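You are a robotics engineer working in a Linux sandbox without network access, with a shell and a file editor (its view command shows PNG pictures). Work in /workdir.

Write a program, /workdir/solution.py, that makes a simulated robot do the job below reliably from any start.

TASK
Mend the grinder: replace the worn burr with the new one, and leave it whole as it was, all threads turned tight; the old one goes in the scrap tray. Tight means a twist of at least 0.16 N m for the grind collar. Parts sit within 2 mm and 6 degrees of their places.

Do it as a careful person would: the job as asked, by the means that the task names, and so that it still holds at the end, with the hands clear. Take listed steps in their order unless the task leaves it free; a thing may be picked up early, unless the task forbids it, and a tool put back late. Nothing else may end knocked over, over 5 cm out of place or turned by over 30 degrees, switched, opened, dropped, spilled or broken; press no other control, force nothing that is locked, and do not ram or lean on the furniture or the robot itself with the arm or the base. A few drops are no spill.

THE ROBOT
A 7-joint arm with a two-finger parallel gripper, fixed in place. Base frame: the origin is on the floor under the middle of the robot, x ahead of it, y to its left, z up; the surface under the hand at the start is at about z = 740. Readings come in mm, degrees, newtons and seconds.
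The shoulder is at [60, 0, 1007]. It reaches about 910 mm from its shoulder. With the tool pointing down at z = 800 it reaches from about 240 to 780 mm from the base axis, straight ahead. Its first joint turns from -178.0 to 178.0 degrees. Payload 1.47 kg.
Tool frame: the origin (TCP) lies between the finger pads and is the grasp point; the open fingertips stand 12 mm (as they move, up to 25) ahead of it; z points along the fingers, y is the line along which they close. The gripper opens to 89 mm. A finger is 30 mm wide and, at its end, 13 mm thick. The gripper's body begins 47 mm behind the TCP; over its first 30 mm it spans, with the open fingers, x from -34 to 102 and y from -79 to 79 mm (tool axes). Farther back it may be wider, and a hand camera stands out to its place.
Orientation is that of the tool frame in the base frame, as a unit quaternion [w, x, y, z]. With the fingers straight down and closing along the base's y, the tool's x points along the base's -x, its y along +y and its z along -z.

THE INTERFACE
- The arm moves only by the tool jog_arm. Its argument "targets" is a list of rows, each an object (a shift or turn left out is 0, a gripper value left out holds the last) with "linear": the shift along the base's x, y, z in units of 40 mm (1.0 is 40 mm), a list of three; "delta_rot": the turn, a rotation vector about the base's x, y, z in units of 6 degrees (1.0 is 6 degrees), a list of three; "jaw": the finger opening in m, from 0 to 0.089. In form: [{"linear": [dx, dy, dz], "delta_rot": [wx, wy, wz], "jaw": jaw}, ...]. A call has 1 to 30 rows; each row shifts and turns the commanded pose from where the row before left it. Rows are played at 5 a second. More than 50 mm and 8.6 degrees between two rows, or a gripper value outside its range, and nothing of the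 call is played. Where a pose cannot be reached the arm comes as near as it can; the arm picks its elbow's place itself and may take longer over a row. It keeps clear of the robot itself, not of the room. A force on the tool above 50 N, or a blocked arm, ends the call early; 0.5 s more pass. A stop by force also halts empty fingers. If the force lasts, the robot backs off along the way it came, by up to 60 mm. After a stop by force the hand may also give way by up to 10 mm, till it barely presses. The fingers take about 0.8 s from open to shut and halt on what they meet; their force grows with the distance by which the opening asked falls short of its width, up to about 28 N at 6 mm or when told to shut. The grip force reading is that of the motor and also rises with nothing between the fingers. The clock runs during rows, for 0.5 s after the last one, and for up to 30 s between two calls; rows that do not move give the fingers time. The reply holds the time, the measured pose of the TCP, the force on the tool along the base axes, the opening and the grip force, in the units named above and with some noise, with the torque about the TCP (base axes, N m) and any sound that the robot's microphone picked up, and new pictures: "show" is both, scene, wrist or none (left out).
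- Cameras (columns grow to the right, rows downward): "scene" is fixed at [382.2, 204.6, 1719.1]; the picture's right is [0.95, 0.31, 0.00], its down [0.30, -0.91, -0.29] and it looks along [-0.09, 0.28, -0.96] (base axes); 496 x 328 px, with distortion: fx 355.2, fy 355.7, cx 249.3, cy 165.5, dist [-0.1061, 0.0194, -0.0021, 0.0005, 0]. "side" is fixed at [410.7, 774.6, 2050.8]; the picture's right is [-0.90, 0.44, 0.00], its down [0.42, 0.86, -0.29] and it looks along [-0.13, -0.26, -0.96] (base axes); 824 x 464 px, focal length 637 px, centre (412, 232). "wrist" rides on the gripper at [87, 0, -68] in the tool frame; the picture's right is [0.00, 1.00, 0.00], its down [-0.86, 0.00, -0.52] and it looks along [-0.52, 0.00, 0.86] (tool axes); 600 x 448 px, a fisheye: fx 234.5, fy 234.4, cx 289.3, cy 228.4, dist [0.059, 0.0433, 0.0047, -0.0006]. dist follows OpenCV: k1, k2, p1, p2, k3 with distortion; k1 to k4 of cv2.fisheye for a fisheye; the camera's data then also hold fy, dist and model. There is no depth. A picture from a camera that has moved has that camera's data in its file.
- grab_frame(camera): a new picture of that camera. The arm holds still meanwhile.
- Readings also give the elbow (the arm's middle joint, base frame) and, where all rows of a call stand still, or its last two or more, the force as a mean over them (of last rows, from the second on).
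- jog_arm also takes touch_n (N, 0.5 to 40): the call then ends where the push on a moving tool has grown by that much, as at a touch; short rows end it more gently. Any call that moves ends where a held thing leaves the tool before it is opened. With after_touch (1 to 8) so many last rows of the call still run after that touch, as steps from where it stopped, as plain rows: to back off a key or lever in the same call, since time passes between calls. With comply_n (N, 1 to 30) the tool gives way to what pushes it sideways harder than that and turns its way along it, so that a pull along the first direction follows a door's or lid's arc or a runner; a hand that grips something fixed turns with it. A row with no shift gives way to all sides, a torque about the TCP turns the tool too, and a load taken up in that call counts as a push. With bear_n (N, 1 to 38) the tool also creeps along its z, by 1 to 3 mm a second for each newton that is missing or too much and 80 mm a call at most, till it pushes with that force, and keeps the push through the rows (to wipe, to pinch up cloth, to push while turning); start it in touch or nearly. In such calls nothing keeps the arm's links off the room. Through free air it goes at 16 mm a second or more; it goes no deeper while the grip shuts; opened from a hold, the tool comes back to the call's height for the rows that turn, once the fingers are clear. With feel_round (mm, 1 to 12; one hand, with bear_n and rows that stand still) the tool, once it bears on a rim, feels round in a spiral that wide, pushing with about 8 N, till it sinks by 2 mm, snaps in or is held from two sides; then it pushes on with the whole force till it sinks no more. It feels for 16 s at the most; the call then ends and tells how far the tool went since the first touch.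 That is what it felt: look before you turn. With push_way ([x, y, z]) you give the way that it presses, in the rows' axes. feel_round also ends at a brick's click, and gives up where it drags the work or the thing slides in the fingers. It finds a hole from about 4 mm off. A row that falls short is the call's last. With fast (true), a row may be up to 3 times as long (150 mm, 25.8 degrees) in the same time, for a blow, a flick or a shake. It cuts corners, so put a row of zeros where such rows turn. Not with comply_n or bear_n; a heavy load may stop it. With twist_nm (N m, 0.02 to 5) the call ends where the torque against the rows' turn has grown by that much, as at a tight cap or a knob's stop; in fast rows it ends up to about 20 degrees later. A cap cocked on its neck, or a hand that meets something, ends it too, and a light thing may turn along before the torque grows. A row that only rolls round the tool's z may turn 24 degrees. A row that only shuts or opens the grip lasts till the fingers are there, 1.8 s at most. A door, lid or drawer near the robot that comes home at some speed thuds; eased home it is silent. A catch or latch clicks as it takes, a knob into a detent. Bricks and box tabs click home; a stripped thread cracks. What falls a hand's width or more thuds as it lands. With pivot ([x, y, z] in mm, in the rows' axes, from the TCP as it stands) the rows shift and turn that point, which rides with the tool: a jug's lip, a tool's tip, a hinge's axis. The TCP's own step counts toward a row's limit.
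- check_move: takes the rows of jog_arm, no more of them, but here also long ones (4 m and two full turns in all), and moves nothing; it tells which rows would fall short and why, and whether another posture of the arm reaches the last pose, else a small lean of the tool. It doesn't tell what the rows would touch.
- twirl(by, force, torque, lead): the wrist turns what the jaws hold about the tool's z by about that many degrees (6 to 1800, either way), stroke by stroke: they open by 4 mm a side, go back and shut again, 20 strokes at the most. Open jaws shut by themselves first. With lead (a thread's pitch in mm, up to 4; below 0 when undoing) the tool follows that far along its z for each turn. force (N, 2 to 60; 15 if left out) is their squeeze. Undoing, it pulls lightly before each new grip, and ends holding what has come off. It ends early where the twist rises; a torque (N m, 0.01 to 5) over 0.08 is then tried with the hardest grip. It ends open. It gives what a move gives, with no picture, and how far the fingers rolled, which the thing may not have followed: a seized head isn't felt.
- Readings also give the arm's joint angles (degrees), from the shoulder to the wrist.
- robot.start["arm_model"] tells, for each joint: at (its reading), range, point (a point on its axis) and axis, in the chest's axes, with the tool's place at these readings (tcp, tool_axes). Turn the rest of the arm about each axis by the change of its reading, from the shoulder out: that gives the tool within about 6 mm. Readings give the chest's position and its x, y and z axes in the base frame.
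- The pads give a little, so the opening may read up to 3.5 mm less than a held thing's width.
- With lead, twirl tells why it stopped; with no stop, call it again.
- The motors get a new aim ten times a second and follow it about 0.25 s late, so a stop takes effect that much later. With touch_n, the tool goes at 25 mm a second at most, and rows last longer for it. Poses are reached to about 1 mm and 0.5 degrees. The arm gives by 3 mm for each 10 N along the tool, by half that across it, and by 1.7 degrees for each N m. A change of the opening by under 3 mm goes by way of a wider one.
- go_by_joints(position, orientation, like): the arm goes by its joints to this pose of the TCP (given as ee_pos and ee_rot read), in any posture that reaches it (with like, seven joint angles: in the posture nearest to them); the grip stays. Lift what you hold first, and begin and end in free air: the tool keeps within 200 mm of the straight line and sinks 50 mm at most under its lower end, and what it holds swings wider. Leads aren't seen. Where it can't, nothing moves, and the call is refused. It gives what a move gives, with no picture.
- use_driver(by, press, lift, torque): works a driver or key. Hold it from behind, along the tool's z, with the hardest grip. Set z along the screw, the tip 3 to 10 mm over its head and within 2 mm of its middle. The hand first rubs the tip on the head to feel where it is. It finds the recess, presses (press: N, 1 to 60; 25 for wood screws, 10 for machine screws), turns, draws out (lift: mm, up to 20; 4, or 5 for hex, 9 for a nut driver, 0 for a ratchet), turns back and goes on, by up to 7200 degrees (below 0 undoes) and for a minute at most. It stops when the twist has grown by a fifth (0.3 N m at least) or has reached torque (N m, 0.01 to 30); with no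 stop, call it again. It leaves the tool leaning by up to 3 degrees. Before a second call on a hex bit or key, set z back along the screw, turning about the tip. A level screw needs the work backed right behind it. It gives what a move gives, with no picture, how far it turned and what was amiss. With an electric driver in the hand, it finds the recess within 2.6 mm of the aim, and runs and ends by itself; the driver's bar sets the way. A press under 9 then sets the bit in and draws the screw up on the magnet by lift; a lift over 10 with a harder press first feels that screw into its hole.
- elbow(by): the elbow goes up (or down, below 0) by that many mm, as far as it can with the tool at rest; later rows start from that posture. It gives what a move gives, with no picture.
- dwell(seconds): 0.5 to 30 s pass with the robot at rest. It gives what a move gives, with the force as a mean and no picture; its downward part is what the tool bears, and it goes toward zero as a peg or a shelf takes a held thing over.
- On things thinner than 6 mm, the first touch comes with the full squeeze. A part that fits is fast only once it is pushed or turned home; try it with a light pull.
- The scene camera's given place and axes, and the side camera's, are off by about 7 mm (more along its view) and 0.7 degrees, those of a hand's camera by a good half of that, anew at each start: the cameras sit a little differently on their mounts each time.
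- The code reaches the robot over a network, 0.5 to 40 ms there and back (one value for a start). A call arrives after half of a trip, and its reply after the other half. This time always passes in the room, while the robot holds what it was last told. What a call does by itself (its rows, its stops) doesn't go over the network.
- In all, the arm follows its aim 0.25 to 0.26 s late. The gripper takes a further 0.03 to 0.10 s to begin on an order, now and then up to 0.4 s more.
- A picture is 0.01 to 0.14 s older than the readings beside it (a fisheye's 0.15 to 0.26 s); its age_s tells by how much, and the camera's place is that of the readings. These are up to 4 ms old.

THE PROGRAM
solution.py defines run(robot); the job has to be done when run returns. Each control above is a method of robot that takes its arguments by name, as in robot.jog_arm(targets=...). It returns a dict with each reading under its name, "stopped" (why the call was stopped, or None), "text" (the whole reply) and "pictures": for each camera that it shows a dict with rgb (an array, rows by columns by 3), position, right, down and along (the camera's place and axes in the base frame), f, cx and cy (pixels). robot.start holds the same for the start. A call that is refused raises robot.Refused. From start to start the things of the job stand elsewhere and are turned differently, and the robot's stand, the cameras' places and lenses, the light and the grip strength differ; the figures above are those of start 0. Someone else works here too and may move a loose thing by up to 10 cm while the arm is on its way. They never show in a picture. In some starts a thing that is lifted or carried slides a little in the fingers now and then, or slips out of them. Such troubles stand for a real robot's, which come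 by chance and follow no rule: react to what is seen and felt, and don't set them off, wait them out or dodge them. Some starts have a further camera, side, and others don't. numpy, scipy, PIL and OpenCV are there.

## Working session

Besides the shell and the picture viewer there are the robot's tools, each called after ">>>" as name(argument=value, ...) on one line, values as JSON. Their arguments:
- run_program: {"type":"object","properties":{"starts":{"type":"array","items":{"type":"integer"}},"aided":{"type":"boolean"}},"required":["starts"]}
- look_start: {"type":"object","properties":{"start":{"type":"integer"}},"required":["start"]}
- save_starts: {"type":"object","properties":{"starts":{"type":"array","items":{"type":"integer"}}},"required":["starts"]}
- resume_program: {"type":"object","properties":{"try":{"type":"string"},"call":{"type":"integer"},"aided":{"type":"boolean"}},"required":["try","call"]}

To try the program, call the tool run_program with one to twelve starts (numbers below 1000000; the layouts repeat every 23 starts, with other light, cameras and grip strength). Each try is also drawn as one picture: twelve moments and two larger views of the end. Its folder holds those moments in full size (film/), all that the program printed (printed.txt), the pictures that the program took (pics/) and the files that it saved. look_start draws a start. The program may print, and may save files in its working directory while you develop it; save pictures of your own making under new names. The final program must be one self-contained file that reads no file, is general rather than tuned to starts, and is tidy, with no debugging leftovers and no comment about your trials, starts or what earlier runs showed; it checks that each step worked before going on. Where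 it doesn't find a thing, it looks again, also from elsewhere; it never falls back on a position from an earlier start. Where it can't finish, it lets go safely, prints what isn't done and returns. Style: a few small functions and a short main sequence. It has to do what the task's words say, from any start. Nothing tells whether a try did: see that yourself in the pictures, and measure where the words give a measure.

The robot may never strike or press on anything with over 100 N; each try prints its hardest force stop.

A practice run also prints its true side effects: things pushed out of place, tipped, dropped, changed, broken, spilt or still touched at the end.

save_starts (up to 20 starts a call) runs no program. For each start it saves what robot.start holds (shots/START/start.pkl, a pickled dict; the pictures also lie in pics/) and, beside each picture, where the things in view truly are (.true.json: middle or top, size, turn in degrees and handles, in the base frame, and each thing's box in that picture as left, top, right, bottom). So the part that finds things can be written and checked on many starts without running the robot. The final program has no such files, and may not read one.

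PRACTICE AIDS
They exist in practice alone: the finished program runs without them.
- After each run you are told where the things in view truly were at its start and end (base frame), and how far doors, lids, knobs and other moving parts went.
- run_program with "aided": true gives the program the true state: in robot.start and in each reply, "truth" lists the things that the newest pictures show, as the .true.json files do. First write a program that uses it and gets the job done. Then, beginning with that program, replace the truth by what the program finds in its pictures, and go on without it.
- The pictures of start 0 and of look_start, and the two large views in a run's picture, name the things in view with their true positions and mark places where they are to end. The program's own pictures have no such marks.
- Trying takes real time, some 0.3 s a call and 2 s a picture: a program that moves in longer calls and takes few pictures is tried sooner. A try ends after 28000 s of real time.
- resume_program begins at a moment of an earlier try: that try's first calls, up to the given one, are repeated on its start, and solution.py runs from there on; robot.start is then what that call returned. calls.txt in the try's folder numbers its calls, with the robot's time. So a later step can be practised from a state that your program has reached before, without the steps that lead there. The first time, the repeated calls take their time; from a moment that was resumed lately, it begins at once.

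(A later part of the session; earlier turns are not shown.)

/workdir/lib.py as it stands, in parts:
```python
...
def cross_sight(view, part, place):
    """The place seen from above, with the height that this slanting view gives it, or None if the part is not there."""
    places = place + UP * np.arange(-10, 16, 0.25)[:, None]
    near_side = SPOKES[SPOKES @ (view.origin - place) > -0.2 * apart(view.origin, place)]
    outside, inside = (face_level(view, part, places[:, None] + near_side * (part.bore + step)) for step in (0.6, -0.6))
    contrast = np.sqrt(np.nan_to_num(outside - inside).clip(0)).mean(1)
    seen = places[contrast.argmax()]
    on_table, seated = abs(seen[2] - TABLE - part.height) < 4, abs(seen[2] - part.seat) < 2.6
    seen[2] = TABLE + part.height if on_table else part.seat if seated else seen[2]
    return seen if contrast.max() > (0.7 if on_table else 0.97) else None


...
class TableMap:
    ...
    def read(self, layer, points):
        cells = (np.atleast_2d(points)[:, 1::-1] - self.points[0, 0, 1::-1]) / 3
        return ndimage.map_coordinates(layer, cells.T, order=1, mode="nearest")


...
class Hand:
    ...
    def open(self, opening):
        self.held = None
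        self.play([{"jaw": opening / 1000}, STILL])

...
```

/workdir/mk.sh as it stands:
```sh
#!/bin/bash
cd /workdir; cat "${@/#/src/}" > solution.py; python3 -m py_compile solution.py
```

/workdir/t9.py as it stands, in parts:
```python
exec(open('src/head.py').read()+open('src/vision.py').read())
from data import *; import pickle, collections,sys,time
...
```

```bash
cd /workdir; sed -n '925,956p;1017,1028p' runs/051_start123/log.txt | cut -c1-230; sed -n '509,516p;662,668p' runs/051_start123/log.txt | cut -c1-200
```

```text
>> lift grind collar 
#686 jog_arm n=9 {'touch_n': 6} t=662.5 p=[116.5, 362.6, 776.0] a=[-104.9, 16.0, -0.0] j7=25.4 F=[-0.4, -0.4, -0.6] T=[-0.02, 0.01, 0.04] w=76.4 
#687 jog_arm n=1  t=663.3 p=[116.0, 362.1, 773.3] a=[-104.9, 16.0, -0.0] j7=27.9 F=[0.3, -0.5, 0.0] T=[0.0, -0.01, -0.01] w=76.4 
#688 jog_arm n=1  t=664.0 p=[115.9, 362.2, 773.4] a=[-104.9, 16.0, -0.0] j7=27.9 F=[-0.8, -0.6, 0.2] T=[0.03, -0.02, 0.0] w=76.4 
#689 jog_arm n=1  t=664.7 p=[115.5, 361.3, 773.5] a=[-104.9, 16.0, -0.0] j7=28.2 F=[0.5, 0.3, -0.4] T=[0.0, -0.01, 0.02] w=76.4 
#690 jog_arm n=3  t=666.3 p=[115.5, 361.3, 773.5] a=[-104.9, 16.0, -0.0] j7=28.2 F=[-0.02, -0.02, 0.07] T=[-0.01, -0.02, -0.01] w=58.0 
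#691 jog_arm n=6 {'touch_n': 15} t=668.0 p=[116.4, 361.8, 798.6] a=[-105.0, 15.9, -0.1] j7=13.0 F=[-0.5, 0.3, 0.0] T=[-0.02, 0.02, -0.03] w=58.0 
#692 jog_arm n=4  t=669.4 p=[115.7, 361.6, 908.7] a=[-105.0, 15.9, -0.1] j7=6.8 F=[0.7, -0.8, -0.7] T=[0.0, -0.02, 0.0] w=58.0 
#693 jog_arm n=8  t=671.5 p=[348.2, 335.8, 909.4] a=[-75.1, 15.9, 0.1] j7=-69.9 F=[-0.1, -0.6, -0.7] T=[0.01, 0.0, -0.01] w=58.0 
#694 jog_arm n=4  t=672.8 p=[349.5, 336.1, 807.4] a=[-75.3, 16.0, 0.3] j7=-91.6 F=[-0.4, 0.2, -1.1] T=[-0.03, -0.02, -0.01] w=58.0 
#695 jog_arm n=5 {'touch_n': 4} t=674.4 p=[348.1, 336.8, 785.3] a=[-75.3, 16.0, 0.3] j7=-97.9 F=[0.8, 0.0, -0.6] T=[0.0, 0.01, -0.01] w=58.0 
#696 jog_arm n=7 {'touch_n': 3} t=676.1 p=[348.3, 335.6, 773.4] a=[-75.3, 16.1, 0.1] j7=-101.1 F=[-0.5, -0.1, 1.1] T=[0.05, 0.04, 0.0] w=58.0 stopped in row 6: the force on the tool changed by as much as was asked; the commanded p
>> tip_over grind collar 
#697 jog_arm n=2  t=677.2 p=[348.3, 335.6, 773.4] a=[-75.2, 16.1, 0.1] j7=-101.1 F=[-0.15, 0.09, 0.08] T=[-0.02, -0.02, -0.02] w=68.4 
#698 jog_arm n=7  t=679.2 p=[347.1, 340.2, 776.7] a=[-75.2, -25.3, 0.1] j7=-54.6 F=[-0.6, -0.3, 1.2] T=[-0.03, -0.02, 0.01] w=68.4 
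#699 jog_arm n=3 {'touch_n': 4} t=680.3 p=[346.3, 339.6, 767.9] a=[-75.2, -25.3, -0.1] j7=-54.6 F=[0.7, -0.1, 1.0] T=[-0.03, 0.02, 0.04] w=68.4 
#700 jog_arm n=3  t=681.9 p=[345.9, 339.7, 768.0] a=[-75.1, -24.9, -0.4] j7=-55.0 F=[0.02, -0.12, 0.01] T=[0.01, -0.02, 0.01] w=58.1 
#701 jog_arm n=4  t=683.2 p=[345.5, 340.6, 795.4] a=[-75.1, -24.9, -0.4] j7=-54.8 F=[-0.6, -1.6, -0.6] T=[-0.02, 0.01, -0.03] w=58.1 
#702 jog_arm n=16  t=686.9 p=[347.3, 331.6, 792.6] a=[-75.6, 65.3, -0.2] j7=-158.8 F=[0.1, 0.6, 0.4] T=[-0.03, -0.01, 0.01] w=58.1 
#703 jog_arm n=12 {'touch_n': 3} t=689.7 p=[347.3, 331.1, 767.6] a=[-75.6, 65.3, -0.2] j7=-161.8 F=[0.6, -0.8, 1.4] T=[0.03, -0.02, -0.01] w=58.1 stopped in row 11: the force on the tool changed by as much as was asked; the comman
>> tip_over grind collar 
#704 jog_arm n=2  t=690.9 p=[347.3, 331.1, 767.6] a=[-75.5, 65.1, -0.1] j7=-161.8 F=[0.05, 0.04, 0.07] T=[0.02, -0.01, 0.0] w=68.3 
#705 jog_arm n=16  t=694.8 p=[344.0, 346.1, 776.2] a=[-75.7, -24.9, 0.0] j7=-56.4 F=[-0.1, -0.3, 1.1] T=[0.02, -0.03, -0.01] w=68.3 
#706 jog_arm n=3 {'touch_n': 4} t=695.9 p=[344.1, 346.4, 769.8] a=[-75.7, -24.9, 0.0] j7=-56.5 F=[0.1, 0.0, 0.5] T=[0.03, 0.01, 0.04] w=68.3 
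#707 jog_arm n=3  t=697.4 p=[344.1, 346.4, 770.0] a=[-75.1, -25.2, -0.3] j7=-56.8 F=[-0.16, -0.1, 0.25] T=[0.03, 0.01, 0.0] w=57.3 
#708 jog_arm n=4  t=698.8 p=[343.7, 346.5, 794.9] a=[-75.0, -25.1, -0.2] j7=-56.7 F=[0.1, -0.4, -0.9] T=[-0.04, -0.02, 0.0] w=57.3 
#709 jog_arm n=15  t=702.3 p=[346.3, 339.0, 791.6] a=[-75.0, 64.9, 0.6] j7=-158.6 F=[0.3, -0.7, -0.2] T=[0.03, 0.01, 0.02] w=57.3 
#710 jog_arm n=12 {'touch_n': 3} t=704.9 p=[345.9, 338.6, 767.3] a=[-75.1, 64.8, 0.6] j7=-161.4 F=[-0.2, 0.0, 1.0] T=[0.04, 0.04, 0.01] w=57.3 stopped in row 11: the force on the tool changed by as much as was asked; the commanded
>> let_go  
#711 jog_arm n=2  t=706.1 p=[345.9, 338.6, 767.2] a=[-75.1, 64.8, 0.6] j7=-161.4 F=[0.03, -0.08, 0.03] T=[0.02, 0.03, 0.02] w=69.7 
#712 jog_arm n=13 {'touch_n': 15} t=711.8 p=[345.1, 338.3, 895.5] a=[-74.9, 64.8, 0.7] j7=-143.0 F=[0.0, -0.3, -0.2] T=[0.04, 0.04, 0.0] w=69.7 
#713 jog_arm n=9  t=714.2 p=[345.4, 338.7, 896.4] a=[-75.5, 0.3, 0.0] j7=-55.1 F=[0.4, 0.3, 0.8] T=[0.03, 0.03, 0.0] w=69.7 
>> insert  grind collar
#760 jog_arm n=4  t=761.9 p=[345.3, 338.9, 909.2] a=[4.4, -0.0, 0.1] j7=-134.0 F=[0.3, 0.3, -0.8] T=[0.0, -0.03, 0.05] w=57.6 
#761 jog_arm n=14  t=765.2 p=[220.2, 430.2, 909.5] a=[-100.4, -0.2, 0.0] j7=-10.3 F=[-0.6, -0.1, -1.4] T=[0.01, 0.0, 0.0] w=57.6 
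#762 jog_arm n=10 {'touch_n': 4} t=767.8 p=[220.9, 430.2, 861.7] a=[-100.3, -0.2, 0.0] j7=-11.2 F=[0.1, -0.4, -0.9] T=[-0.01, 0.0, -0.01] w=57.6 
#763 jog_arm n=1  t=768.5 p=[220.8, 430.2, 862.7] a=[-100.3, 0.0, 0.0] j7=-11.2 F=[0.3, 1.0, -0.8] T=[0.01, 0.0, 0.0] w=57.6 
#764 jog_arm n=1  t=769.3 p=[220.8, 430.2, 862.6] a=[-100.3, 0.0, 0.0] j7=-11.2 F=[0.0, 0.1, -1.1] T=[0.0, -0.02, 0.02] w=57.6 
#765 jog_arm n=1  t=770.0 p=[219.8, 430.6, 862.4] a=[-100.3, 0.0, 0.0] j7=-11.1 F=[-1.1, 0.0, -0.7] T=[-0.01, 0.05, 0.02] w=57.6 
#766 jog_arm n=1  t=770.7 p=[219.9, 430.5, 862.4] a=[-100.3, 0.0, 0.0] j7=-11.1 F=[0.3, -0.6, -0.9] T=[0.01, 0.04, -0.02] w=57.6 
#767 jog_arm n=6 {'touch_n': 4} t=772.4 p=[220.5, 430.7, 852.8] a=[-100.9, 0.0, 0.0] j7=-10.7 F=[0.2, -0.3, -0.2] T=[-0.04, -0.04, -0.02] w=57.6 stopped in row 6: the force on the tool changed by as much as was asked; the commande
#768 jog_arm n=1  t=773.1 p=[220.4, 430.7, 852.8] a=[-100.4, 0.0, 0.0] j7=-11.1 F=[1.8, 2.8, -3.5] T=[0.0, 0.02, -0.02] w=57.6 
>> release  grind collar
#769 jog_arm n=2  t=774.7 p=[220.4, 430.7, 852.8] a=[-100.4, 0.0, 0.0] j7=-11.1 F=[0.11, 0.0, 0.16] T=[-0.01, 0.01, -0.01] w=77.3 
>> insert  grind collar
#389 jog_arm n=4  t=406.6 p=[28.7, 557.7, 909.9] a=[-70.0, -0.1, -0.1] j7=-3.9 F=[-0.6, -0.5, -0.8] T=[0.02, -0.01, 0.01] w=58.0 
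== HARNESS drop grind collar 5 8
#390 jog_arm n=13  t=410.8 p=[220.9, 430.0, 908.2] a=[-84.7, -0.0, 0.2] j7=-24.0 F=[0.05, -0.04, -0.03] T=[-0.01, 0.02, 0.02] w=0.0 
!! TROUBLE in insert  : the grind collar slipped out of the fingers
>> let_go  grind collar
>> release  grind collar
#391 jog_arm n=2  t=412.6 p=[220.9, 430.0, 908.2] a=[-84.7, -0.0, 0.2] j7=-24.0 F=[-0.03, -0.11, -0.15] T=[-0.03, 0.01, -0.02] w=77.0 
>> insert  grind collar
#504 jog_arm n=4  t=506.3 p=[102.5, 347.1, 910.9] a=[-100.0, -0.2, 0.3] j7=-19.9 F=[-0.3, -0.2, -0.6] T=[0.01, -0.03, 0.01] w=57.5 
== HARNESS drop grind collar 4 5
#505 jog_arm n=10  t=509.7 p=[220.9, 431.6, 910.0] a=[-100.6, -0.4, 0.1] j7=-5.1 F=[0.03, 0.09, 0.07] T=[0.04, 0.02, -0.01] w=0.1 
!! TROUBLE in insert  : the grind collar slipped out of the fingers
>> let_go  grind collar
>> release  grind collar
```

```bash
cd /workdir; python - <<'E'
p='src/vision.py'; s=open(p).read()
a="abs(seen[2] - part.seat) < 2.6"; assert s.count(a)==1
open(p,'w').write(s.replace(a,"-4 < seen[2] - part.seat < 2.6"))
E
./mk.sh head.py vision.py motion.py job.py; cp solution.py final4.py; cp solution.py lib.py; grep -n "HARNESS\|log(\|truth\|open(" solution.py | grep -v "hand.open\|def open\|self.hand.open"; python -m pyflakes solution.py 2>&1 | head; awk '{ if (length($0)>132) print FILENAME": "FNR": "length($0) }' solution.py; rm -rf runs/047_*/pics runs/047_*/film
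```

```text
25:# redness: the range of log(red / green) seen from above; tilts: the ways it can come to rest, other than upright.
66:    red, green, blue = np.moveaxis(np.log(colours + 5), -1, 0)
python3.13: No module named pyflakes
```

>>> run_program(starts=[164,165,166,167,168,169,170,171,172,173,174,175])

```text
start 164: the program ran to its end; ended at 538 s after 467 calls; force stops 0; side effects: none; picture: runs/052_start164/film.png
truly, at the start (base frame, mm): new burr middle [263.0, 431.0, 752.0], turned -94.0 degrees; bean funnel middle [120.0, 480.0, 873.0], turned 0.0 degrees; grind collar middle [120.0, 480.0, 837.0], turned 0.0 degrees; worn burr middle [120.0, 480.0, 828.0], turned 0.0 degrees; scrap tray top [286.0, 533.0, 744.0], turned 9.0 degrees
truly, at the end (base frame, mm): new burr middle [120.0, 480.0, 828.0], turned 0.0 degrees; burr retainer middle [120.0, 480.0, 838.0], turned -1.0 degrees; bean funnel middle [120.0, 480.0, 873.0], turned -3.0 degrees; grind collar middle [120.0, 480.0, 838.0], turned 7.0 degrees; worn burr middle [286.0, 534.0, 756.0], turned -15.0 degrees; scrap tray top [286.0, 533.0, 744.0], turned 9.0 degrees; scrap tray middle [286.0, 533.0, 754.0], turned 9.0 degrees; grinder leaflet middle [57.0, 780.0, 873.0], turned -13.0 degrees
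The grinder is mended, with its grind collar tightened to 0.30 N m.

start 165: the program ran to its end; ended at 548 s after 468 calls; force stops 0; side effects: none; picture: runs/052_start165/film.png
truly, at the start (base frame, mm): new burr middle [79.0, 500.0, 752.0], turned 54.0 degrees; bean funnel middle [170.0, 530.0, 873.0], turned 0.0 degrees; grind collar middle [170.0, 530.0, 837.0], turned 0.0 degrees; worn burr middle [170.0, 530.0, 828.0], turned 0.0 degrees; scrap tray top [438.0, 511.0, 744.0], turned -142.0 degrees
truly, at the end (base frame, mm): new burr middle [170.0, 530.0, 828.0], turned 0.0 degrees; burr retainer middle [170.0, 530.0, 838.0], turned 0.0 degrees; bean funnel middle [170.0, 530.0, 873.0], turned 0.0 degrees; grind collar middle [170.0, 530.0, 838.0], turned 1.0 degrees; worn burr middle [437.0, 510.0, 756.0], turned 20.0 degrees; scrap tray top [438.0, 511.0, 744.0], turned -142.0 degrees; scrap tray middle [438.0, 511.0, 754.0], turned -142.0 degrees; grinder leaflet middle [106.0, 857.0, 873.0], turned -9.0 degrees
The grinder is mended, with its grind collar tightened to 0.27 N m.

start 166: the program ran to its end; ended at 569 s after 522 calls; force stops 0; side effects: none; picture: runs/052_start166/film.png
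truly, at the start (base frame, mm): new burr middle [383.0, 282.0, 752.0], turned -105.0 degrees; bean funnel middle [220.0, 430.0, 873.0], turned 0.0 degrees; grind collar middle [220.0, 430.0, 837.0], turned 0.0 degrees; worn burr middle [220.0, 430.0, 828.0], turned 0.0 degrees; scrap tray top [446.0, 475.0, 744.0], turned -29.0 degrees; grinder leaflet middle [276.0, 730.0, 873.0], turned 2.0 degrees
truly, at the end (base frame, mm): new burr middle [221.0, 430.0, 828.0], turned 0.0 degrees; burr retainer middle [221.0, 430.0, 838.0], turned 1.0 degrees; bean funnel middle [220.0, 430.0, 873.0], turned 0.0 degrees; grind collar middle [220.0, 430.0, 838.0], turned 0.0 degrees; worn burr middle [447.0, 476.0, 756.0], turned -18.0 degrees; scrap tray top [446.0, 475.0, 744.0], turned -29.0 degrees; scrap tray middle [446.0, 475.0, 754.0], turned -29.0 degrees; grinder leaflet middle [276.0, 730.0, 873.0], turned 2.0 degrees
The grinder is mended, with its grind collar tightened to 0.27 N m.

start 167: the program ran to its end; ended at 562 s after 481 calls; force stops 0; side effects: none; picture: runs/052_start167/film.png
truly, at the start (base frame, mm): new burr middle [329.0, 382.0, 752.0], turned -171.0 degrees; bean funnel middle [270.0, 480.0, 873.0], turned 0.0 degrees; grind collar middle [270.0, 480.0, 837.0], turned 0.0 degrees; worn burr middle [270.0, 480.0, 828.0], turned 0.0 degrees; scrap tray top [488.0, 579.0, 744.0], turned 17.0 degrees; grinder leaflet middle [146.0, 723.0, 873.0], turned 6.0 degrees
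truly, at the end (base frame, mm): new burr middle [270.0, 480.0, 828.0], turned 0.0 degrees; burr retainer middle [270.0, 480.0, 838.0], turned -1.0 degrees; bean funnel middle [270.0, 481.0, 873.0], turned -1.0 degrees; grind collar middle [270.0, 480.0, 838.0], turned 3.0 degrees; worn burr middle [488.0, 578.0, 756.0], turned 1.0 degrees; scrap tray top [488.0, 579.0, 744.0], turned 17.0 degrees; grinder leaflet middle [146.0, 723.0, 873.0], turned 6.0 degrees; scrap tray middle [488.0, 579.0, 754.0], turned 17.0 degrees
The grinder is mended, with its grind collar tightened to 0.28 N m.

start 168: the program ran to its end; ended at 566 s after 491 calls; force stops 0; side effects: none; picture: runs/052_start168/film.png
truly, at the start (base frame, mm): new burr middle [553.0, 450.0, 752.0], turned 13.0 degrees; bean funnel middle [270.0, 430.0, 873.0], turned 0.0 degrees; grind collar middle [270.0, 430.0, 837.0], turned 0.0 degrees; worn burr middle [270.0, 430.0, 828.0], turned 0.0 degrees; scrap tray top [446.0, 313.0, 744.0], turned -65.0 degrees; grinder leaflet middle [183.0, 745.0, 873.0], turned -11.0 degrees
truly, at the end (base frame, mm): new burr middle [271.0, 430.0, 828.0], turned -1.0 degrees; burr retainer middle [270.0, 430.0, 838.0], turned -1.0 degrees; bean funnel middle [270.0, 430.0, 873.0], turned 0.0 degrees; grind collar middle [270.0, 430.0, 838.0], turned 5.0 degrees; worn burr middle [447.0, 312.0, 756.0], turned -25.0 degrees; scrap tray top [446.0, 313.0, 744.0], turned -65.0 degrees; scrap tray middle [446.0, 313.0, 754.0], turned -65.0 degrees; grinder leaflet middle [183.0, 745.0, 873.0], turned -11.0 degrees
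The grinder is mended, with its grind collar tightened to 0.28 N m.

start 169: the program ran to its end; ended at 546 s after 473 calls; force stops 0; side effects: none; picture: runs/052_start169/film.png
truly, at the start (base frame, mm): new burr middle [371.0, 290.0, 752.0], turned 36.0 degrees; burr retainer middle [220.0, 430.0, 838.0], turned 0.0 degrees; bean funnel middle [220.0, 430.0, 873.0], turned 0.0 degrees; grind collar middle [220.0, 430.0, 837.0], turned 0.0 degrees; worn burr middle [220.0, 430.0, 828.0], turned 0.0 degrees; scrap tray top [436.0, 498.0, 744.0], turned 7.0 degrees
truly, at the end (base frame, mm): new burr middle [220.0, 430.0, 828.0], turned 0.0 degrees; burr retainer middle [220.0, 430.0, 838.0], turned 1.0 degrees; bean funnel middle [220.0, 430.0, 873.0], turned 0.0 degrees; grind collar middle [220.0, 430.0, 838.0], turned -1.0 degrees; worn burr middle [436.0, 498.0, 756.0], turned 43.0 degrees; scrap tray top [436.0, 498.0, 744.0], turned 7.0 degrees; grinder leaflet middle [259.0, 700.0, 873.0], turned -7.0 degrees; scrap tray middle [436.0, 498.0, 754.0], turned 7.0 degrees
The grinder is mended, with its grind collar tightened to 0.28 N m.

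start 170: the program ran to its end; ended at 582 s after 554 calls; force stops 0; side effects: none; picture: runs/052_start170/film.png
truly, at the start (base frame, mm): new burr middle [401.0, 510.0, 752.0], turned -11.0 degrees; bean funnel middle [170.0, 530.0, 873.0], turned 0.0 degrees; grind collar middle [170.0, 530.0, 837.0], turned 0.0 degrees; worn burr middle [170.0, 530.0, 828.0], turned 0.0 degrees; scrap tray top [295.0, 689.0, 744.0], turned 18.0 degrees
truly, at the end (base frame, mm): new burr middle [170.0, 530.0, 828.0], turned 0.0 degrees; bean funnel middle [170.0, 530.0, 873.0], turned 0.0 degrees; grind collar middle [170.0, 530.0, 838.0], turned 0.0 degrees; worn burr middle [296.0, 687.0, 756.0], turned -7.0 degrees; scrap tray top [295.0, 689.0, 744.0], turned 18.0 degrees; scrap tray middle [295.0, 689.0, 754.0], turned 18.0 degrees; grinder leaflet middle [211.0, 900.0, 873.0], turned 3.0 degrees
The grinder is mended, with its grind collar tightened to 0.29 N m.

start 171: the program ran to its end; ended at 522 s after 432 calls; force stops 0; side effects: none; picture: runs/052_start171/film.png
truly, at the start (base frame, mm): new burr middle [74.0, 591.0, 752.0], turned 105.0 degrees; bean funnel middle [170.0, 530.0, 873.0], turned 0.0 degrees; grind collar middle [170.0, 530.0, 837.0], turned 0.0 degrees; worn burr middle [170.0, 530.0, 828.0], turned 0.0 degrees; scrap tray top [324.0, 593.0, 744.0], turned -109.0 degrees; grinder leaflet middle [102.0, 803.0, 873.0], turned 5.0 degrees
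truly, at the end (base frame, mm): new burr middle [170.0, 530.0, 828.0], turned 1.0 degrees; burr retainer middle [170.0, 530.0, 838.0], turned -1.0 degrees; bean funnel middle [170.0, 530.0, 873.0], turned 0.0 degrees; grind collar middle [170.0, 530.0, 838.0], turned -1.0 degrees; worn burr middle [324.0, 593.0, 756.0], turned -72.0 degrees; scrap tray top [324.0, 593.0, 744.0], turned -109.0 degrees; scrap tray middle [324.0, 593.0, 754.0], turned -109.0 degrees; grinder leaflet middle [102.0, 803.0, 873.0], turned 5.0 degrees
The grinder is mended, with its grind collar tightened to 0.29 N m.

start 172: the program ran to its end; ended at 598 s after 559 calls; force stops 0; side effects: none; picture: runs/052_start172/film.png
truly, at the start (base frame, mm): new burr middle [225.0, 383.0, 752.0], turned 51.0 degrees; bean funnel middle [120.0, 480.0, 873.0], turned 0.0 degrees; grind collar middle [120.0, 480.0, 837.0], turned 0.0 degrees; worn burr middle [120.0, 480.0, 828.0], turned 0.0 degrees; scrap tray top [295.0, 570.0, 744.0], turned 156.0 degrees; pump barrel middle [642.0, 530.0, 825.0], turned 0.0 degrees
truly, at the end (base frame, mm): new burr middle [120.0, 480.0, 828.0], turned 0.0 degrees; bean funnel middle [121.0, 481.0, 873.0], turned 0.0 degrees; grind collar middle [120.0, 480.0, 838.0], turned 0.0 degrees; worn burr middle [296.0, 570.0, 756.0], turned -16.0 degrees; scrap tray top [295.0, 570.0, 744.0], turned 156.0 degrees; scrap tray middle [295.0, 570.0, 754.0], turned 156.0 degrees; grinder leaflet middle [207.0, 808.0, 873.0], turned -3.0 degrees
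The grinder is mended, with its grind collar tightened to 0.27 N m.

start 173: the program ran to its end; ended at 641 s after 573 calls; force stops 0; side effects: none; picture: runs/052_start173/film.png
truly, at the start (base frame, mm): new burr middle [303.0, 376.0, 752.0], turned 118.0 degrees; bean funnel middle [170.0, 480.0, 873.0], turned 0.0 degrees; grind collar middle [170.0, 480.0, 837.0], turned 0.0 degrees; worn burr middle [170.0, 480.0, 828.0], turned 0.0 degrees; scrap tray top [368.0, 534.0, 744.0], turned -5.0 degrees; scrap tray middle [368.0, 534.0, 754.0], turned -5.0 degrees
truly, at the end (base frame, mm): new burr middle [170.0, 480.0, 828.0], turned -180.0 degrees; bean funnel middle [170.0, 481.0, 873.0], turned 0.0 degrees; grind collar middle [170.0, 480.0, 838.0], turned -3.0 degrees; worn burr middle [367.0, 534.0, 756.0], turned -17.0 degrees; scrap tray top [368.0, 534.0, 744.0], turned -5.0 degrees; scrap tray middle [368.0, 534.0, 754.0], turned -5.0 degrees; grinder leaflet middle [164.0, 805.0, 873.0], turned -1.0 degrees
Trying again, as the burr retainer slipped out of the fingers.
The grinder is mended, with its grind collar tightened to 0.29 N m.

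start 174: the program ran to its end; ended at 536 s after 448 calls; force stops 0; side effects: none; picture: runs/052_start174/film.png
truly, at the start (base frame, mm): new burr middle [275.0, 521.0, 752.0], turned -167.0 degrees; bean funnel middle [220.0, 630.0, 873.0], turned 0.0 degrees; grind collar middle [220.0, 630.0, 837.0], turned 0.0 degrees; worn burr middle [220.0, 630.0, 828.0], turned 0.0 degrees; scrap tray top [403.0, 618.0, 744.0], turned 120.0 degrees
truly, at the end (base frame, mm): new burr middle [220.0, 630.0, 828.0], turned 0.0 degrees; burr retainer middle [221.0, 630.0, 838.0], turned 5.0 degrees; bean funnel middle [220.0, 630.0, 873.0], turned 0.0 degrees; grind collar middle [220.0, 630.0, 838.0], turned 0.0 degrees; worn burr middle [404.0, 617.0, 756.0], turned -15.0 degrees; scrap tray top [403.0, 618.0, 744.0], turned 120.0 degrees; grinder leaflet middle [310.0, 870.0, 873.0], turned -17.0 degrees; scrap tray middle [403.0, 618.0, 754.0], turned 120.0 degrees
Trying again, as the burr retainer slipped out of the fingers.
The grinder is mended, with its grind collar tightened to 0.29 N m.

start 175: the program ran to its end; ended at 620 s after 574 calls; force stops 0; side effects: none; picture: runs/052_start175/film.png
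truly, at the start (base frame, mm): new burr middle [3.0, 528.0, 752.0], turned -110.0 degrees; bean funnel middle [120.0, 530.0, 873.0], turned 0.0 degrees; grind collar middle [120.0, 530.0, 837.0], turned 0.0 degrees; worn burr middle [120.0, 530.0, 828.0], turned 0.0 degrees; scrap tray top [359.0, 568.0, 744.0], turned 15.0 degrees
truly, at the end (base frame, mm): new burr middle [120.0, 530.0, 828.0], turned 180.0 degrees; bean funnel middle [120.0, 531.0, 873.0], turned -2.0 degrees; grind collar middle [120.0, 530.0, 838.0], turned 6.0 degrees; worn burr middle [359.0, 569.0, 756.0], turned -6.0 degrees; scrap tray top [359.0, 568.0, 744.0], turned 15.0 degrees; scrap tray middle [359.0, 568.0, 754.0], turned 15.0 degrees; grinder leaflet middle [105.0, 868.0, 873.0], turned -3.0 degrees
The grinder is mended, with its grind collar tightened to 0.27 N m.
```

View /workdir/runs/052_start173/film.png

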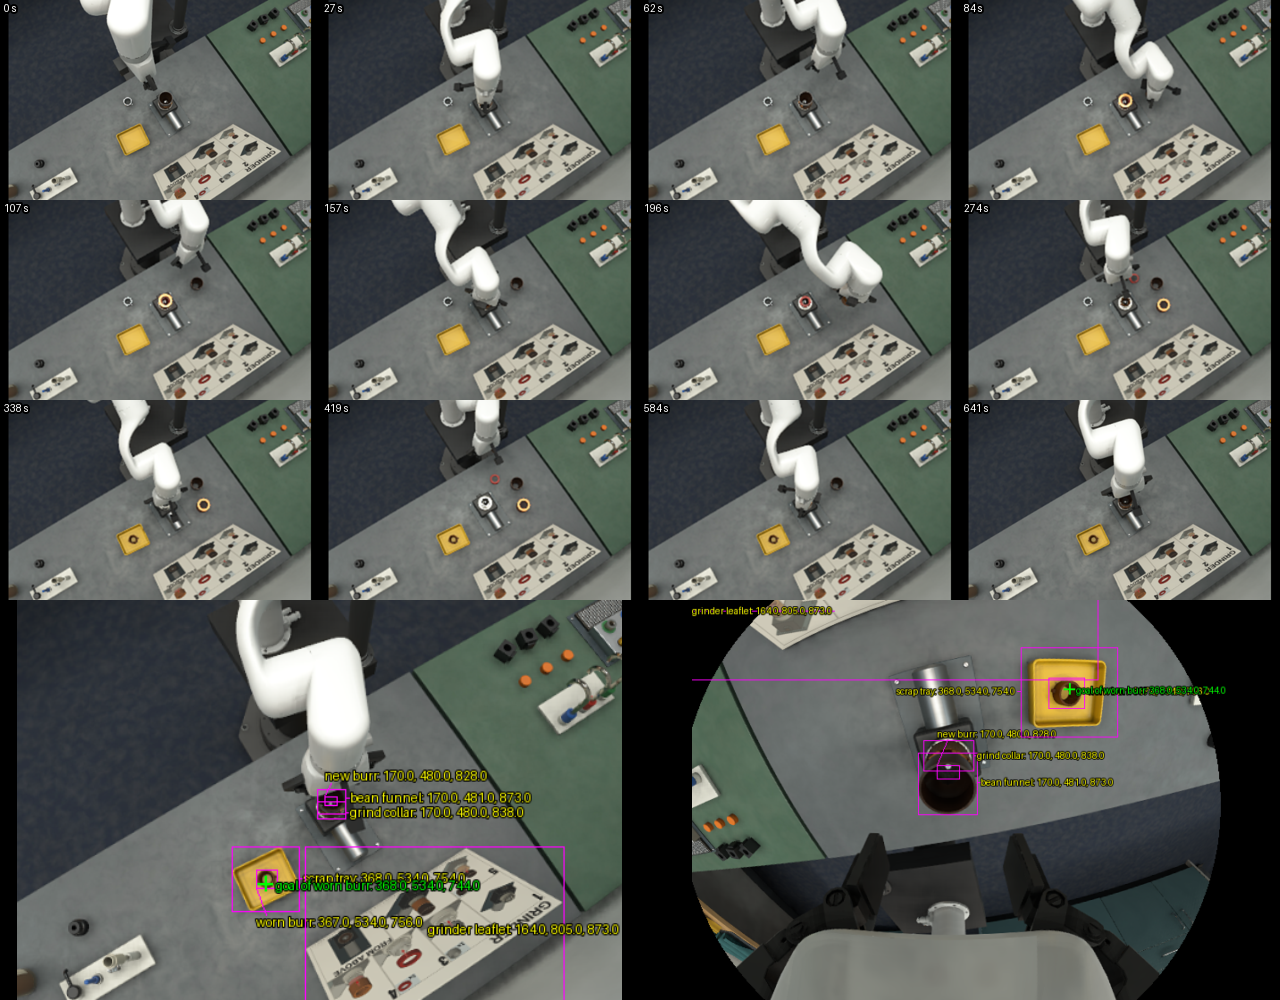

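>>> run_program(starts=[176,177,178,179,180,181,182,183,184,185,186,187])

```text
start 176: the program ran to its end; ended at 616 s after 562 calls; force stops 0; side effects: none; picture: runs/053_start176/film.png
truly, at the start (base frame, mm): new burr middle [401.0, 575.0, 752.0], turned -135.0 degrees; burr retainer middle [70.0, 530.0, 838.0], turned 0.0 degrees; bean funnel middle [70.0, 530.0, 873.0], turned 0.0 degrees; grind collar middle [70.0, 530.0, 837.0], turned 0.0 degrees; worn burr middle [70.0, 530.0, 828.0], turned 0.0 degrees; scrap tray top [249.0, 558.0, 744.0], turned 28.0 degrees
truly, at the end (base frame, mm): new burr middle [70.0, 530.0, 828.0], turned 179.0 degrees; burr retainer middle [70.0, 530.0, 838.0], turned -1.0 degrees; bean funnel middle [70.0, 530.0, 873.0], turned -1.0 degrees; grind collar middle [70.0, 530.0, 838.0], turned -12.0 degrees; worn burr middle [249.0, 557.0, 756.0], turned -3.0 degrees; scrap tray top [249.0, 558.0, 744.0], turned 28.0 degrees; scrap tray middle [249.0, 558.0, 754.0], turned 28.0 degrees; grinder leaflet middle [111.0, 899.0, 873.0], turned 2.0 degrees
The grinder is mended, with its grind collar tightened to 0.28 N m.

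start 177: the program ran to its end; ended at 745 s after 675 calls; force stops 0; side effects: none; picture: runs/053_start177/film.png
truly, at the start (base frame, mm): new burr middle [250.0, 311.0, 752.0], turned 53.0 degrees; bean funnel middle [170.0, 430.0, 873.0], turned 0.0 degrees; grind collar middle [170.0, 430.0, 837.0], turned 0.0 degrees; worn burr middle [170.0, 430.0, 828.0], turned 0.0 degrees; scrap tray top [337.0, 509.0, 744.0], turned -18.0 degrees; scrap tray middle [337.0, 509.0, 754.0], turned -18.0 degrees
truly, at the end (base frame, mm): new burr middle [170.0, 430.0, 828.0], turned -179.0 degrees; burr retainer middle [170.0, 430.0, 838.0], turned 1.0 degrees; bean funnel middle [170.0, 429.0, 873.0], turned 0.0 degrees; grind collar middle [170.0, 430.0, 838.0], turned 4.0 degrees; worn burr middle [338.0, 511.0, 756.0], turned -14.0 degrees; scrap tray top [337.0, 509.0, 744.0], turned -18.0 degrees; scrap tray middle [337.0, 509.0, 754.0], turned -18.0 degrees; grinder leaflet middle [80.0, 736.0, 873.0], turned 3.0 degrees
Trying again, as the new burr slipped out of the fingers.
The grinder is mended, with its grind collar tightened to 0.28 N m.

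start 178: the program ran to its end; ended at 559 s after 523 calls; force stops 0; side effects: none; picture: runs/053_start178/film.png
truly, at the start (base frame, mm): new burr middle [84.0, 282.0, 752.0], turned -79.0 degrees; burr retainer middle [120.0, 430.0, 838.0], turned 0.0 degrees; bean funnel middle [120.0, 430.0, 873.0], turned 0.0 degrees; grind collar middle [120.0, 430.0, 837.0], turned 0.0 degrees; worn burr middle [120.0, 430.0, 828.0], turned 0.0 degrees; scrap tray top [283.0, 485.0, 744.0], turned -14.0 degrees; scrap tray middle [283.0, 485.0, 754.0], turned -14.0 degrees
truly, at the end (base frame, mm): new burr middle [121.0, 430.0, 828.0], turned 0.0 degrees; burr retainer middle [120.0, 430.0, 838.0], turned 0.0 degrees; bean funnel middle [121.0, 430.0, 873.0], turned -1.0 degrees; grind collar middle [120.0, 430.0, 838.0], turned 0.0 degrees; worn burr middle [283.0, 485.0, 756.0], turned -17.0 degrees; scrap tray top [283.0, 485.0, 744.0], turned -14.0 degrees; scrap tray middle [283.0, 485.0, 754.0], turned -14.0 degrees; grinder leaflet middle [185.0, 790.0, 873.0], turned 2.0 degrees
The grinder is mended, with its grind collar tightened to 0.27 N m.

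start 179: the program ran to its end; ended at 595 s after 645 calls; force stops 0; side effects: none; picture: runs/053_start179/film.png
truly, at the start (base frame, mm): new burr middle [396.0, 640.0, 752.0], turned -17.0 degrees; bean funnel middle [220.0, 580.0, 873.0], turned 0.0 degrees; grind collar middle [220.0, 580.0, 837.0], turned 0.0 degrees; worn burr middle [220.0, 580.0, 828.0], turned 0.0 degrees; scrap tray top [250.0, 462.0, 744.0], turned -83.0 degrees; scrap tray middle [250.0, 462.0, 754.0], turned -83.0 degrees
truly, at the end (base frame, mm): new burr middle [220.0, 579.0, 828.0], turned 1.0 degrees; bean funnel middle [220.0, 580.0, 873.0], turned 0.0 degrees; grind collar middle [220.0, 580.0, 838.0], turned -12.0 degrees; worn burr middle [249.0, 462.0, 756.0], turned -66.0 degrees; scrap tray top [250.0, 462.0, 744.0], turned -83.0 degrees; scrap tray middle [250.0, 462.0, 754.0], turned -83.0 degrees; grinder leaflet middle [334.0, 882.0, 873.0], turned 17.0 degrees
The grinder is mended, with its grind collar tightened to 0.28 N m.

start 180: the program ran to its end; ended at 534 s after 481 calls; force stops 0; side effects: none; picture: runs/053_start180/film.png
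truly, at the start (base frame, mm): new burr middle [364.0, 418.0, 752.0], turned 13.0 degrees; burr retainer middle [220.0, 480.0, 838.0], turned 0.0 degrees; bean funnel middle [220.0, 480.0, 873.0], turned 0.0 degrees; grind collar middle [220.0, 480.0, 837.0], turned 0.0 degrees; worn burr middle [220.0, 480.0, 828.0], turned 0.0 degrees; scrap tray top [390.0, 646.0, 744.0], turned -10.0 degrees
truly, at the end (base frame, mm): new burr middle [220.0, 481.0, 828.0], turned 0.0 degrees; burr retainer middle [220.0, 480.0, 838.0], turned 1.0 degrees; bean funnel middle [220.0, 480.0, 873.0], turned 0.0 degrees; grind collar middle [220.0, 480.0, 838.0], turned -1.0 degrees; worn burr middle [391.0, 647.0, 756.0], turned -7.0 degrees; scrap tray top [390.0, 646.0, 744.0], turned -10.0 degrees; scrap tray middle [390.0, 646.0, 754.0], turned -10.0 degrees; grinder leaflet middle [247.0, 838.0, 873.0], turned -1.0 degrees
The grinder is mended, with its grind collar tightened to 0.27 N m.

start 181: the program ran to its end; ended at 535 s after 449 calls; force stops 0; side effects: none; picture: runs/053_start181/film.png
truly, at the start (base frame, mm): new burr middle [209.0, 421.0, 752.0], turned -107.0 degrees; bean funnel middle [170.0, 530.0, 873.0], turned 0.0 degrees; grind collar middle [170.0, 530.0, 837.0], turned 0.0 degrees; worn burr middle [170.0, 530.0, 828.0], turned 0.0 degrees; scrap tray top [350.0, 469.0, 744.0], turned -84.0 degrees
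truly, at the end (base frame, mm): new burr middle [170.0, 530.0, 828.0], turned -178.0 degrees; bean funnel middle [170.0, 530.0, 873.0], turned 5.0 degrees; grind collar middle [170.0, 530.0, 838.0], turned -1.0 degrees; worn burr middle [350.0, 468.0, 756.0], turned -50.0 degrees; scrap tray top [350.0, 469.0, 744.0], turned -84.0 degrees; scrap tray middle [350.0, 469.0, 754.0], turned -84.0 degrees; grinder leaflet middle [247.0, 888.0, 873.0], turned 4.0 degrees
Trying again, as the fingers missed the new burr.
The grinder is mended, with its grind collar tightened to 0.27 N m.

start 182: the program ran to its end; ended at 589 s after 555 calls; force stops 0; side effects: none; picture: runs/053_start182/film.png
truly, at the start (base frame, mm): new burr middle [186.0, 433.0, 752.0], turned -128.0 degrees; bean funnel middle [170.0, 530.0, 873.0], turned 0.0 degrees; grind collar middle [170.0, 530.0, 837.0], turned 0.0 degrees; worn burr middle [170.0, 530.0, 828.0], turned 0.0 degrees; scrap tray top [437.0, 601.0, 744.0], turned -138.0 degrees
truly, at the end (base frame, mm): new burr middle [171.0, 530.0, 828.0], turned 180.0 degrees; burr retainer middle [170.0, 530.0, 838.0], turned 0.0 degrees; bean funnel middle [170.0, 530.0, 873.0], turned 0.0 degrees; grind collar middle [170.0, 530.0, 838.0], turned -12.0 degrees; worn burr middle [437.0, 602.0, 756.0], turned 29.0 degrees; scrap tray top [437.0, 601.0, 744.0], turned -138.0 degrees; scrap tray middle [437.0, 601.0, 754.0], turned -138.0 degrees; grinder leaflet middle [244.0, 883.0, 873.0], turned 7.0 degrees
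The grinder is mended, with its grind collar tightened to 0.28 N m.

start 183: the program ran to its end; ended at 558 s after 492 calls; force stops 0; side effects: none; picture: runs/053_start183/film.png
truly, at the start (base frame, mm): new burr middle [427.0, 416.0, 752.0], turned -80.0 degrees; bean funnel middle [220.0, 530.0, 873.0], turned 0.0 degrees; grind collar middle [220.0, 530.0, 837.0], turned 0.0 degrees; worn burr middle [220.0, 530.0, 828.0], turned 0.0 degrees; scrap tray top [403.0, 541.0, 744.0], turned 26.0 degrees; scrap tray middle [403.0, 541.0, 754.0], turned 26.0 degrees
truly, at the end (base frame, mm): new burr middle [220.0, 530.0, 828.0], turned 0.0 degrees; bean funnel middle [220.0, 530.0, 873.0], turned 1.0 degrees; grind collar middle [220.0, 530.0, 838.0], turned 5.0 degrees; worn burr middle [403.0, 540.0, 756.0], turned 15.0 degrees; scrap tray top [403.0, 541.0, 744.0], turned 26.0 degrees; scrap tray middle [403.0, 541.0, 754.0], turned 26.0 degrees; grinder leaflet middle [360.0, 803.0, 873.0], turned -8.0 degrees
The grinder is mended, with its grind collar tightened to 0.27 N m.

start 184: the program ran to its end; ended at 553 s after 476 calls; force stops 0; side effects: none; picture: runs/053_start184/film.png
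truly, at the start (base frame, mm): new burr middle [371.0, 433.0, 752.0], turned -114.0 degrees; bean funnel middle [220.0, 530.0, 873.0], turned 0.0 degrees; grind collar middle [220.0, 530.0, 837.0], turned 0.0 degrees; worn burr middle [220.0, 530.0, 828.0], turned 0.0 degrees; scrap tray top [375.0, 561.0, 744.0], turned 26.0 degrees
truly, at the end (base frame, mm): new burr middle [220.0, 530.0, 828.0], turned 180.0 degrees; burr retainer middle [220.0, 530.0, 838.0], turned 1.0 degrees; bean funnel middle [220.0, 530.0, 873.0], turned 5.0 degrees; grind collar middle [220.0, 530.0, 838.0], turned 2.0 degrees; worn burr middle [374.0, 561.0, 756.0], turned 17.0 degrees; scrap tray top [375.0, 561.0, 744.0], turned 26.0 degrees; scrap tray middle [375.0, 561.0, 754.0], turned 26.0 degrees; grinder leaflet middle [257.0, 782.0, 873.0], turned 2.0 degrees
The grinder is mended, with its grind collar tightened to 0.28 N m.

start 185: the program ran to its end; ended at 558 s after 491 calls; force stops 0; side effects: none; picture: runs/053_start185/film.png
truly, at the start (base frame, mm): new burr middle [303.0, 312.0, 752.0], turned 171.0 degrees; bean funnel middle [120.0, 480.0, 873.0], turned 0.0 degrees; grind collar middle [120.0, 480.0, 837.0], turned 0.0 degrees; scrap tray top [295.0, 556.0, 744.0], turned -104.0 degrees; grinder leaflet middle [88.0, 824.0, 873.0], turned 4.0 degrees; scrap tray middle [295.0, 556.0, 754.0], turned -104.0 degrees
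truly, at the end (base frame, mm): new burr middle [120.0, 480.0, 828.0], turned 179.0 degrees; burr retainer middle [120.0, 480.0, 838.0], turned -1.0 degrees; bean funnel middle [120.0, 479.0, 873.0], turned 1.0 degrees; grind collar middle [120.0, 480.0, 838.0], turned 5.0 degrees; worn burr middle [294.0, 555.0, 756.0], turned -61.0 degrees; scrap tray top [295.0, 556.0, 744.0], turned -104.0 degrees; scrap tray middle [295.0, 556.0, 754.0], turned -104.0 degrees; grinder leaflet middle [88.0, 824.0, 873.0], turned 4.0 degrees
The grinder is mended, with its grind collar tightened to 0.27 N m.

start 186: the program ran to its end; ended at 586 s after 483 calls; force stops 0; side effects: none; picture: runs/053_start186/film.png
truly, at the start (base frame, mm): new burr middle [183.0, 313.0, 752.0], turned 35.0 degrees; bean funnel middle [220.0, 430.0, 873.0], turned 0.0 degrees; grind collar middle [220.0, 430.0, 837.0], turned 0.0 degrees; worn burr middle [220.0, 430.0, 828.0], turned 0.0 degrees; scrap tray top [424.0, 437.0, 744.0], turned -23.0 degrees; grinder leaflet middle [192.0, 750.0, 873.0], turned -19.0 degrees
truly, at the end (base frame, mm): new burr middle [220.0, 430.0, 828.0], turned -179.0 degrees; burr retainer middle [220.0, 430.0, 838.0], turned 1.0 degrees; bean funnel middle [220.0, 430.0, 873.0], turned 2.0 degrees; grind collar middle [220.0, 430.0, 838.0], turned -1.0 degrees; worn burr middle [425.0, 438.0, 756.0], turned -19.0 degrees; scrap tray top [424.0, 437.0, 744.0], turned -23.0 degrees; scrap tray middle [424.0, 437.0, 754.0], turned -23.0 degrees; grinder leaflet middle [192.0, 750.0, 873.0], turned -19.0 degrees
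Trying again, as something is under the bean funnel.
The grinder is mended, with its grind collar tightened to 0.27 N m.

start 187: the program ran to its end; ended at 582 s after 525 calls; force stops 0; side effects: none; picture: runs/053_start187/film.png
truly, at the start (base frame, mm): new burr middle [263.0, 431.0, 752.0], turned -94.0 degrees; burr retainer middle [120.0, 480.0, 838.0], turned 0.0 degrees; bean funnel middle [120.0, 480.0, 873.0], turned 0.0 degrees; grind collar middle [120.0, 480.0, 837.0], turned 0.0 degrees; worn burr middle [120.0, 480.0, 828.0], turned 0.0 degrees; scrap tray top [286.0, 533.0, 744.0], turned 9.0 degrees; scrap tray middle [286.0, 533.0, 754.0], turned 9.0 degrees
truly, at the end (base frame, mm): new burr middle [120.0, 480.0, 828.0], turned 0.0 degrees; burr retainer middle [120.0, 480.0, 838.0], turned 0.0 degrees; bean funnel middle [120.0, 480.0, 873.0], turned -1.0 degrees; grind collar middle [120.0, 480.0, 838.0], turned 4.0 degrees; worn burr middle [287.0, 533.0, 756.0], turned -16.0 degrees; scrap tray top [286.0, 533.0, 744.0], turned 9.0 degrees; scrap tray middle [286.0, 533.0, 754.0], turned 9.0 degrees; grinder leaflet middle [57.0, 780.0, 873.0], turned -13.0 degrees
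The grinder is mended, with its grind collar tightened to 0.29 N m.
```

```bash
cd /workdir; cmp solution.py final4.py && cmp solution.py runs/053_start187/solution.py && echo "same file as tried"; cat runs/05[23]_*/printed.txt | sort | uniq -c; ls runs/053_start186/pics | wc -l; head -5 runs/053_start186/calls.txt | cut -c1-200; grep -n -i "stop" runs/053_start186/calls.txt | head -8 | cut -c1-220
```

```text
same file as tried
     10 The grinder is mended, with its grind collar tightened to 0.27 N m.
      8 The grinder is mended, with its grind collar tightened to 0.28 N m.
      5 The grinder is mended, with its grind collar tightened to 0.29 N m.
      1 The grinder is mended, with its grind collar tightened to 0.30 N m.
      1 Trying again, as something is under the bean funnel.
      2 Trying again, as the burr retainer slipped out of the fingers.
      1 Trying again, as the fingers missed the new burr.
      1 Trying again, as the new burr slipped out of the fingers.
114
1 0.2 s check_move
2 3.5 s jog_arm
3 4.5 s jog_arm
4 4.5 s grab_frame
5 4.6 s check_move
```

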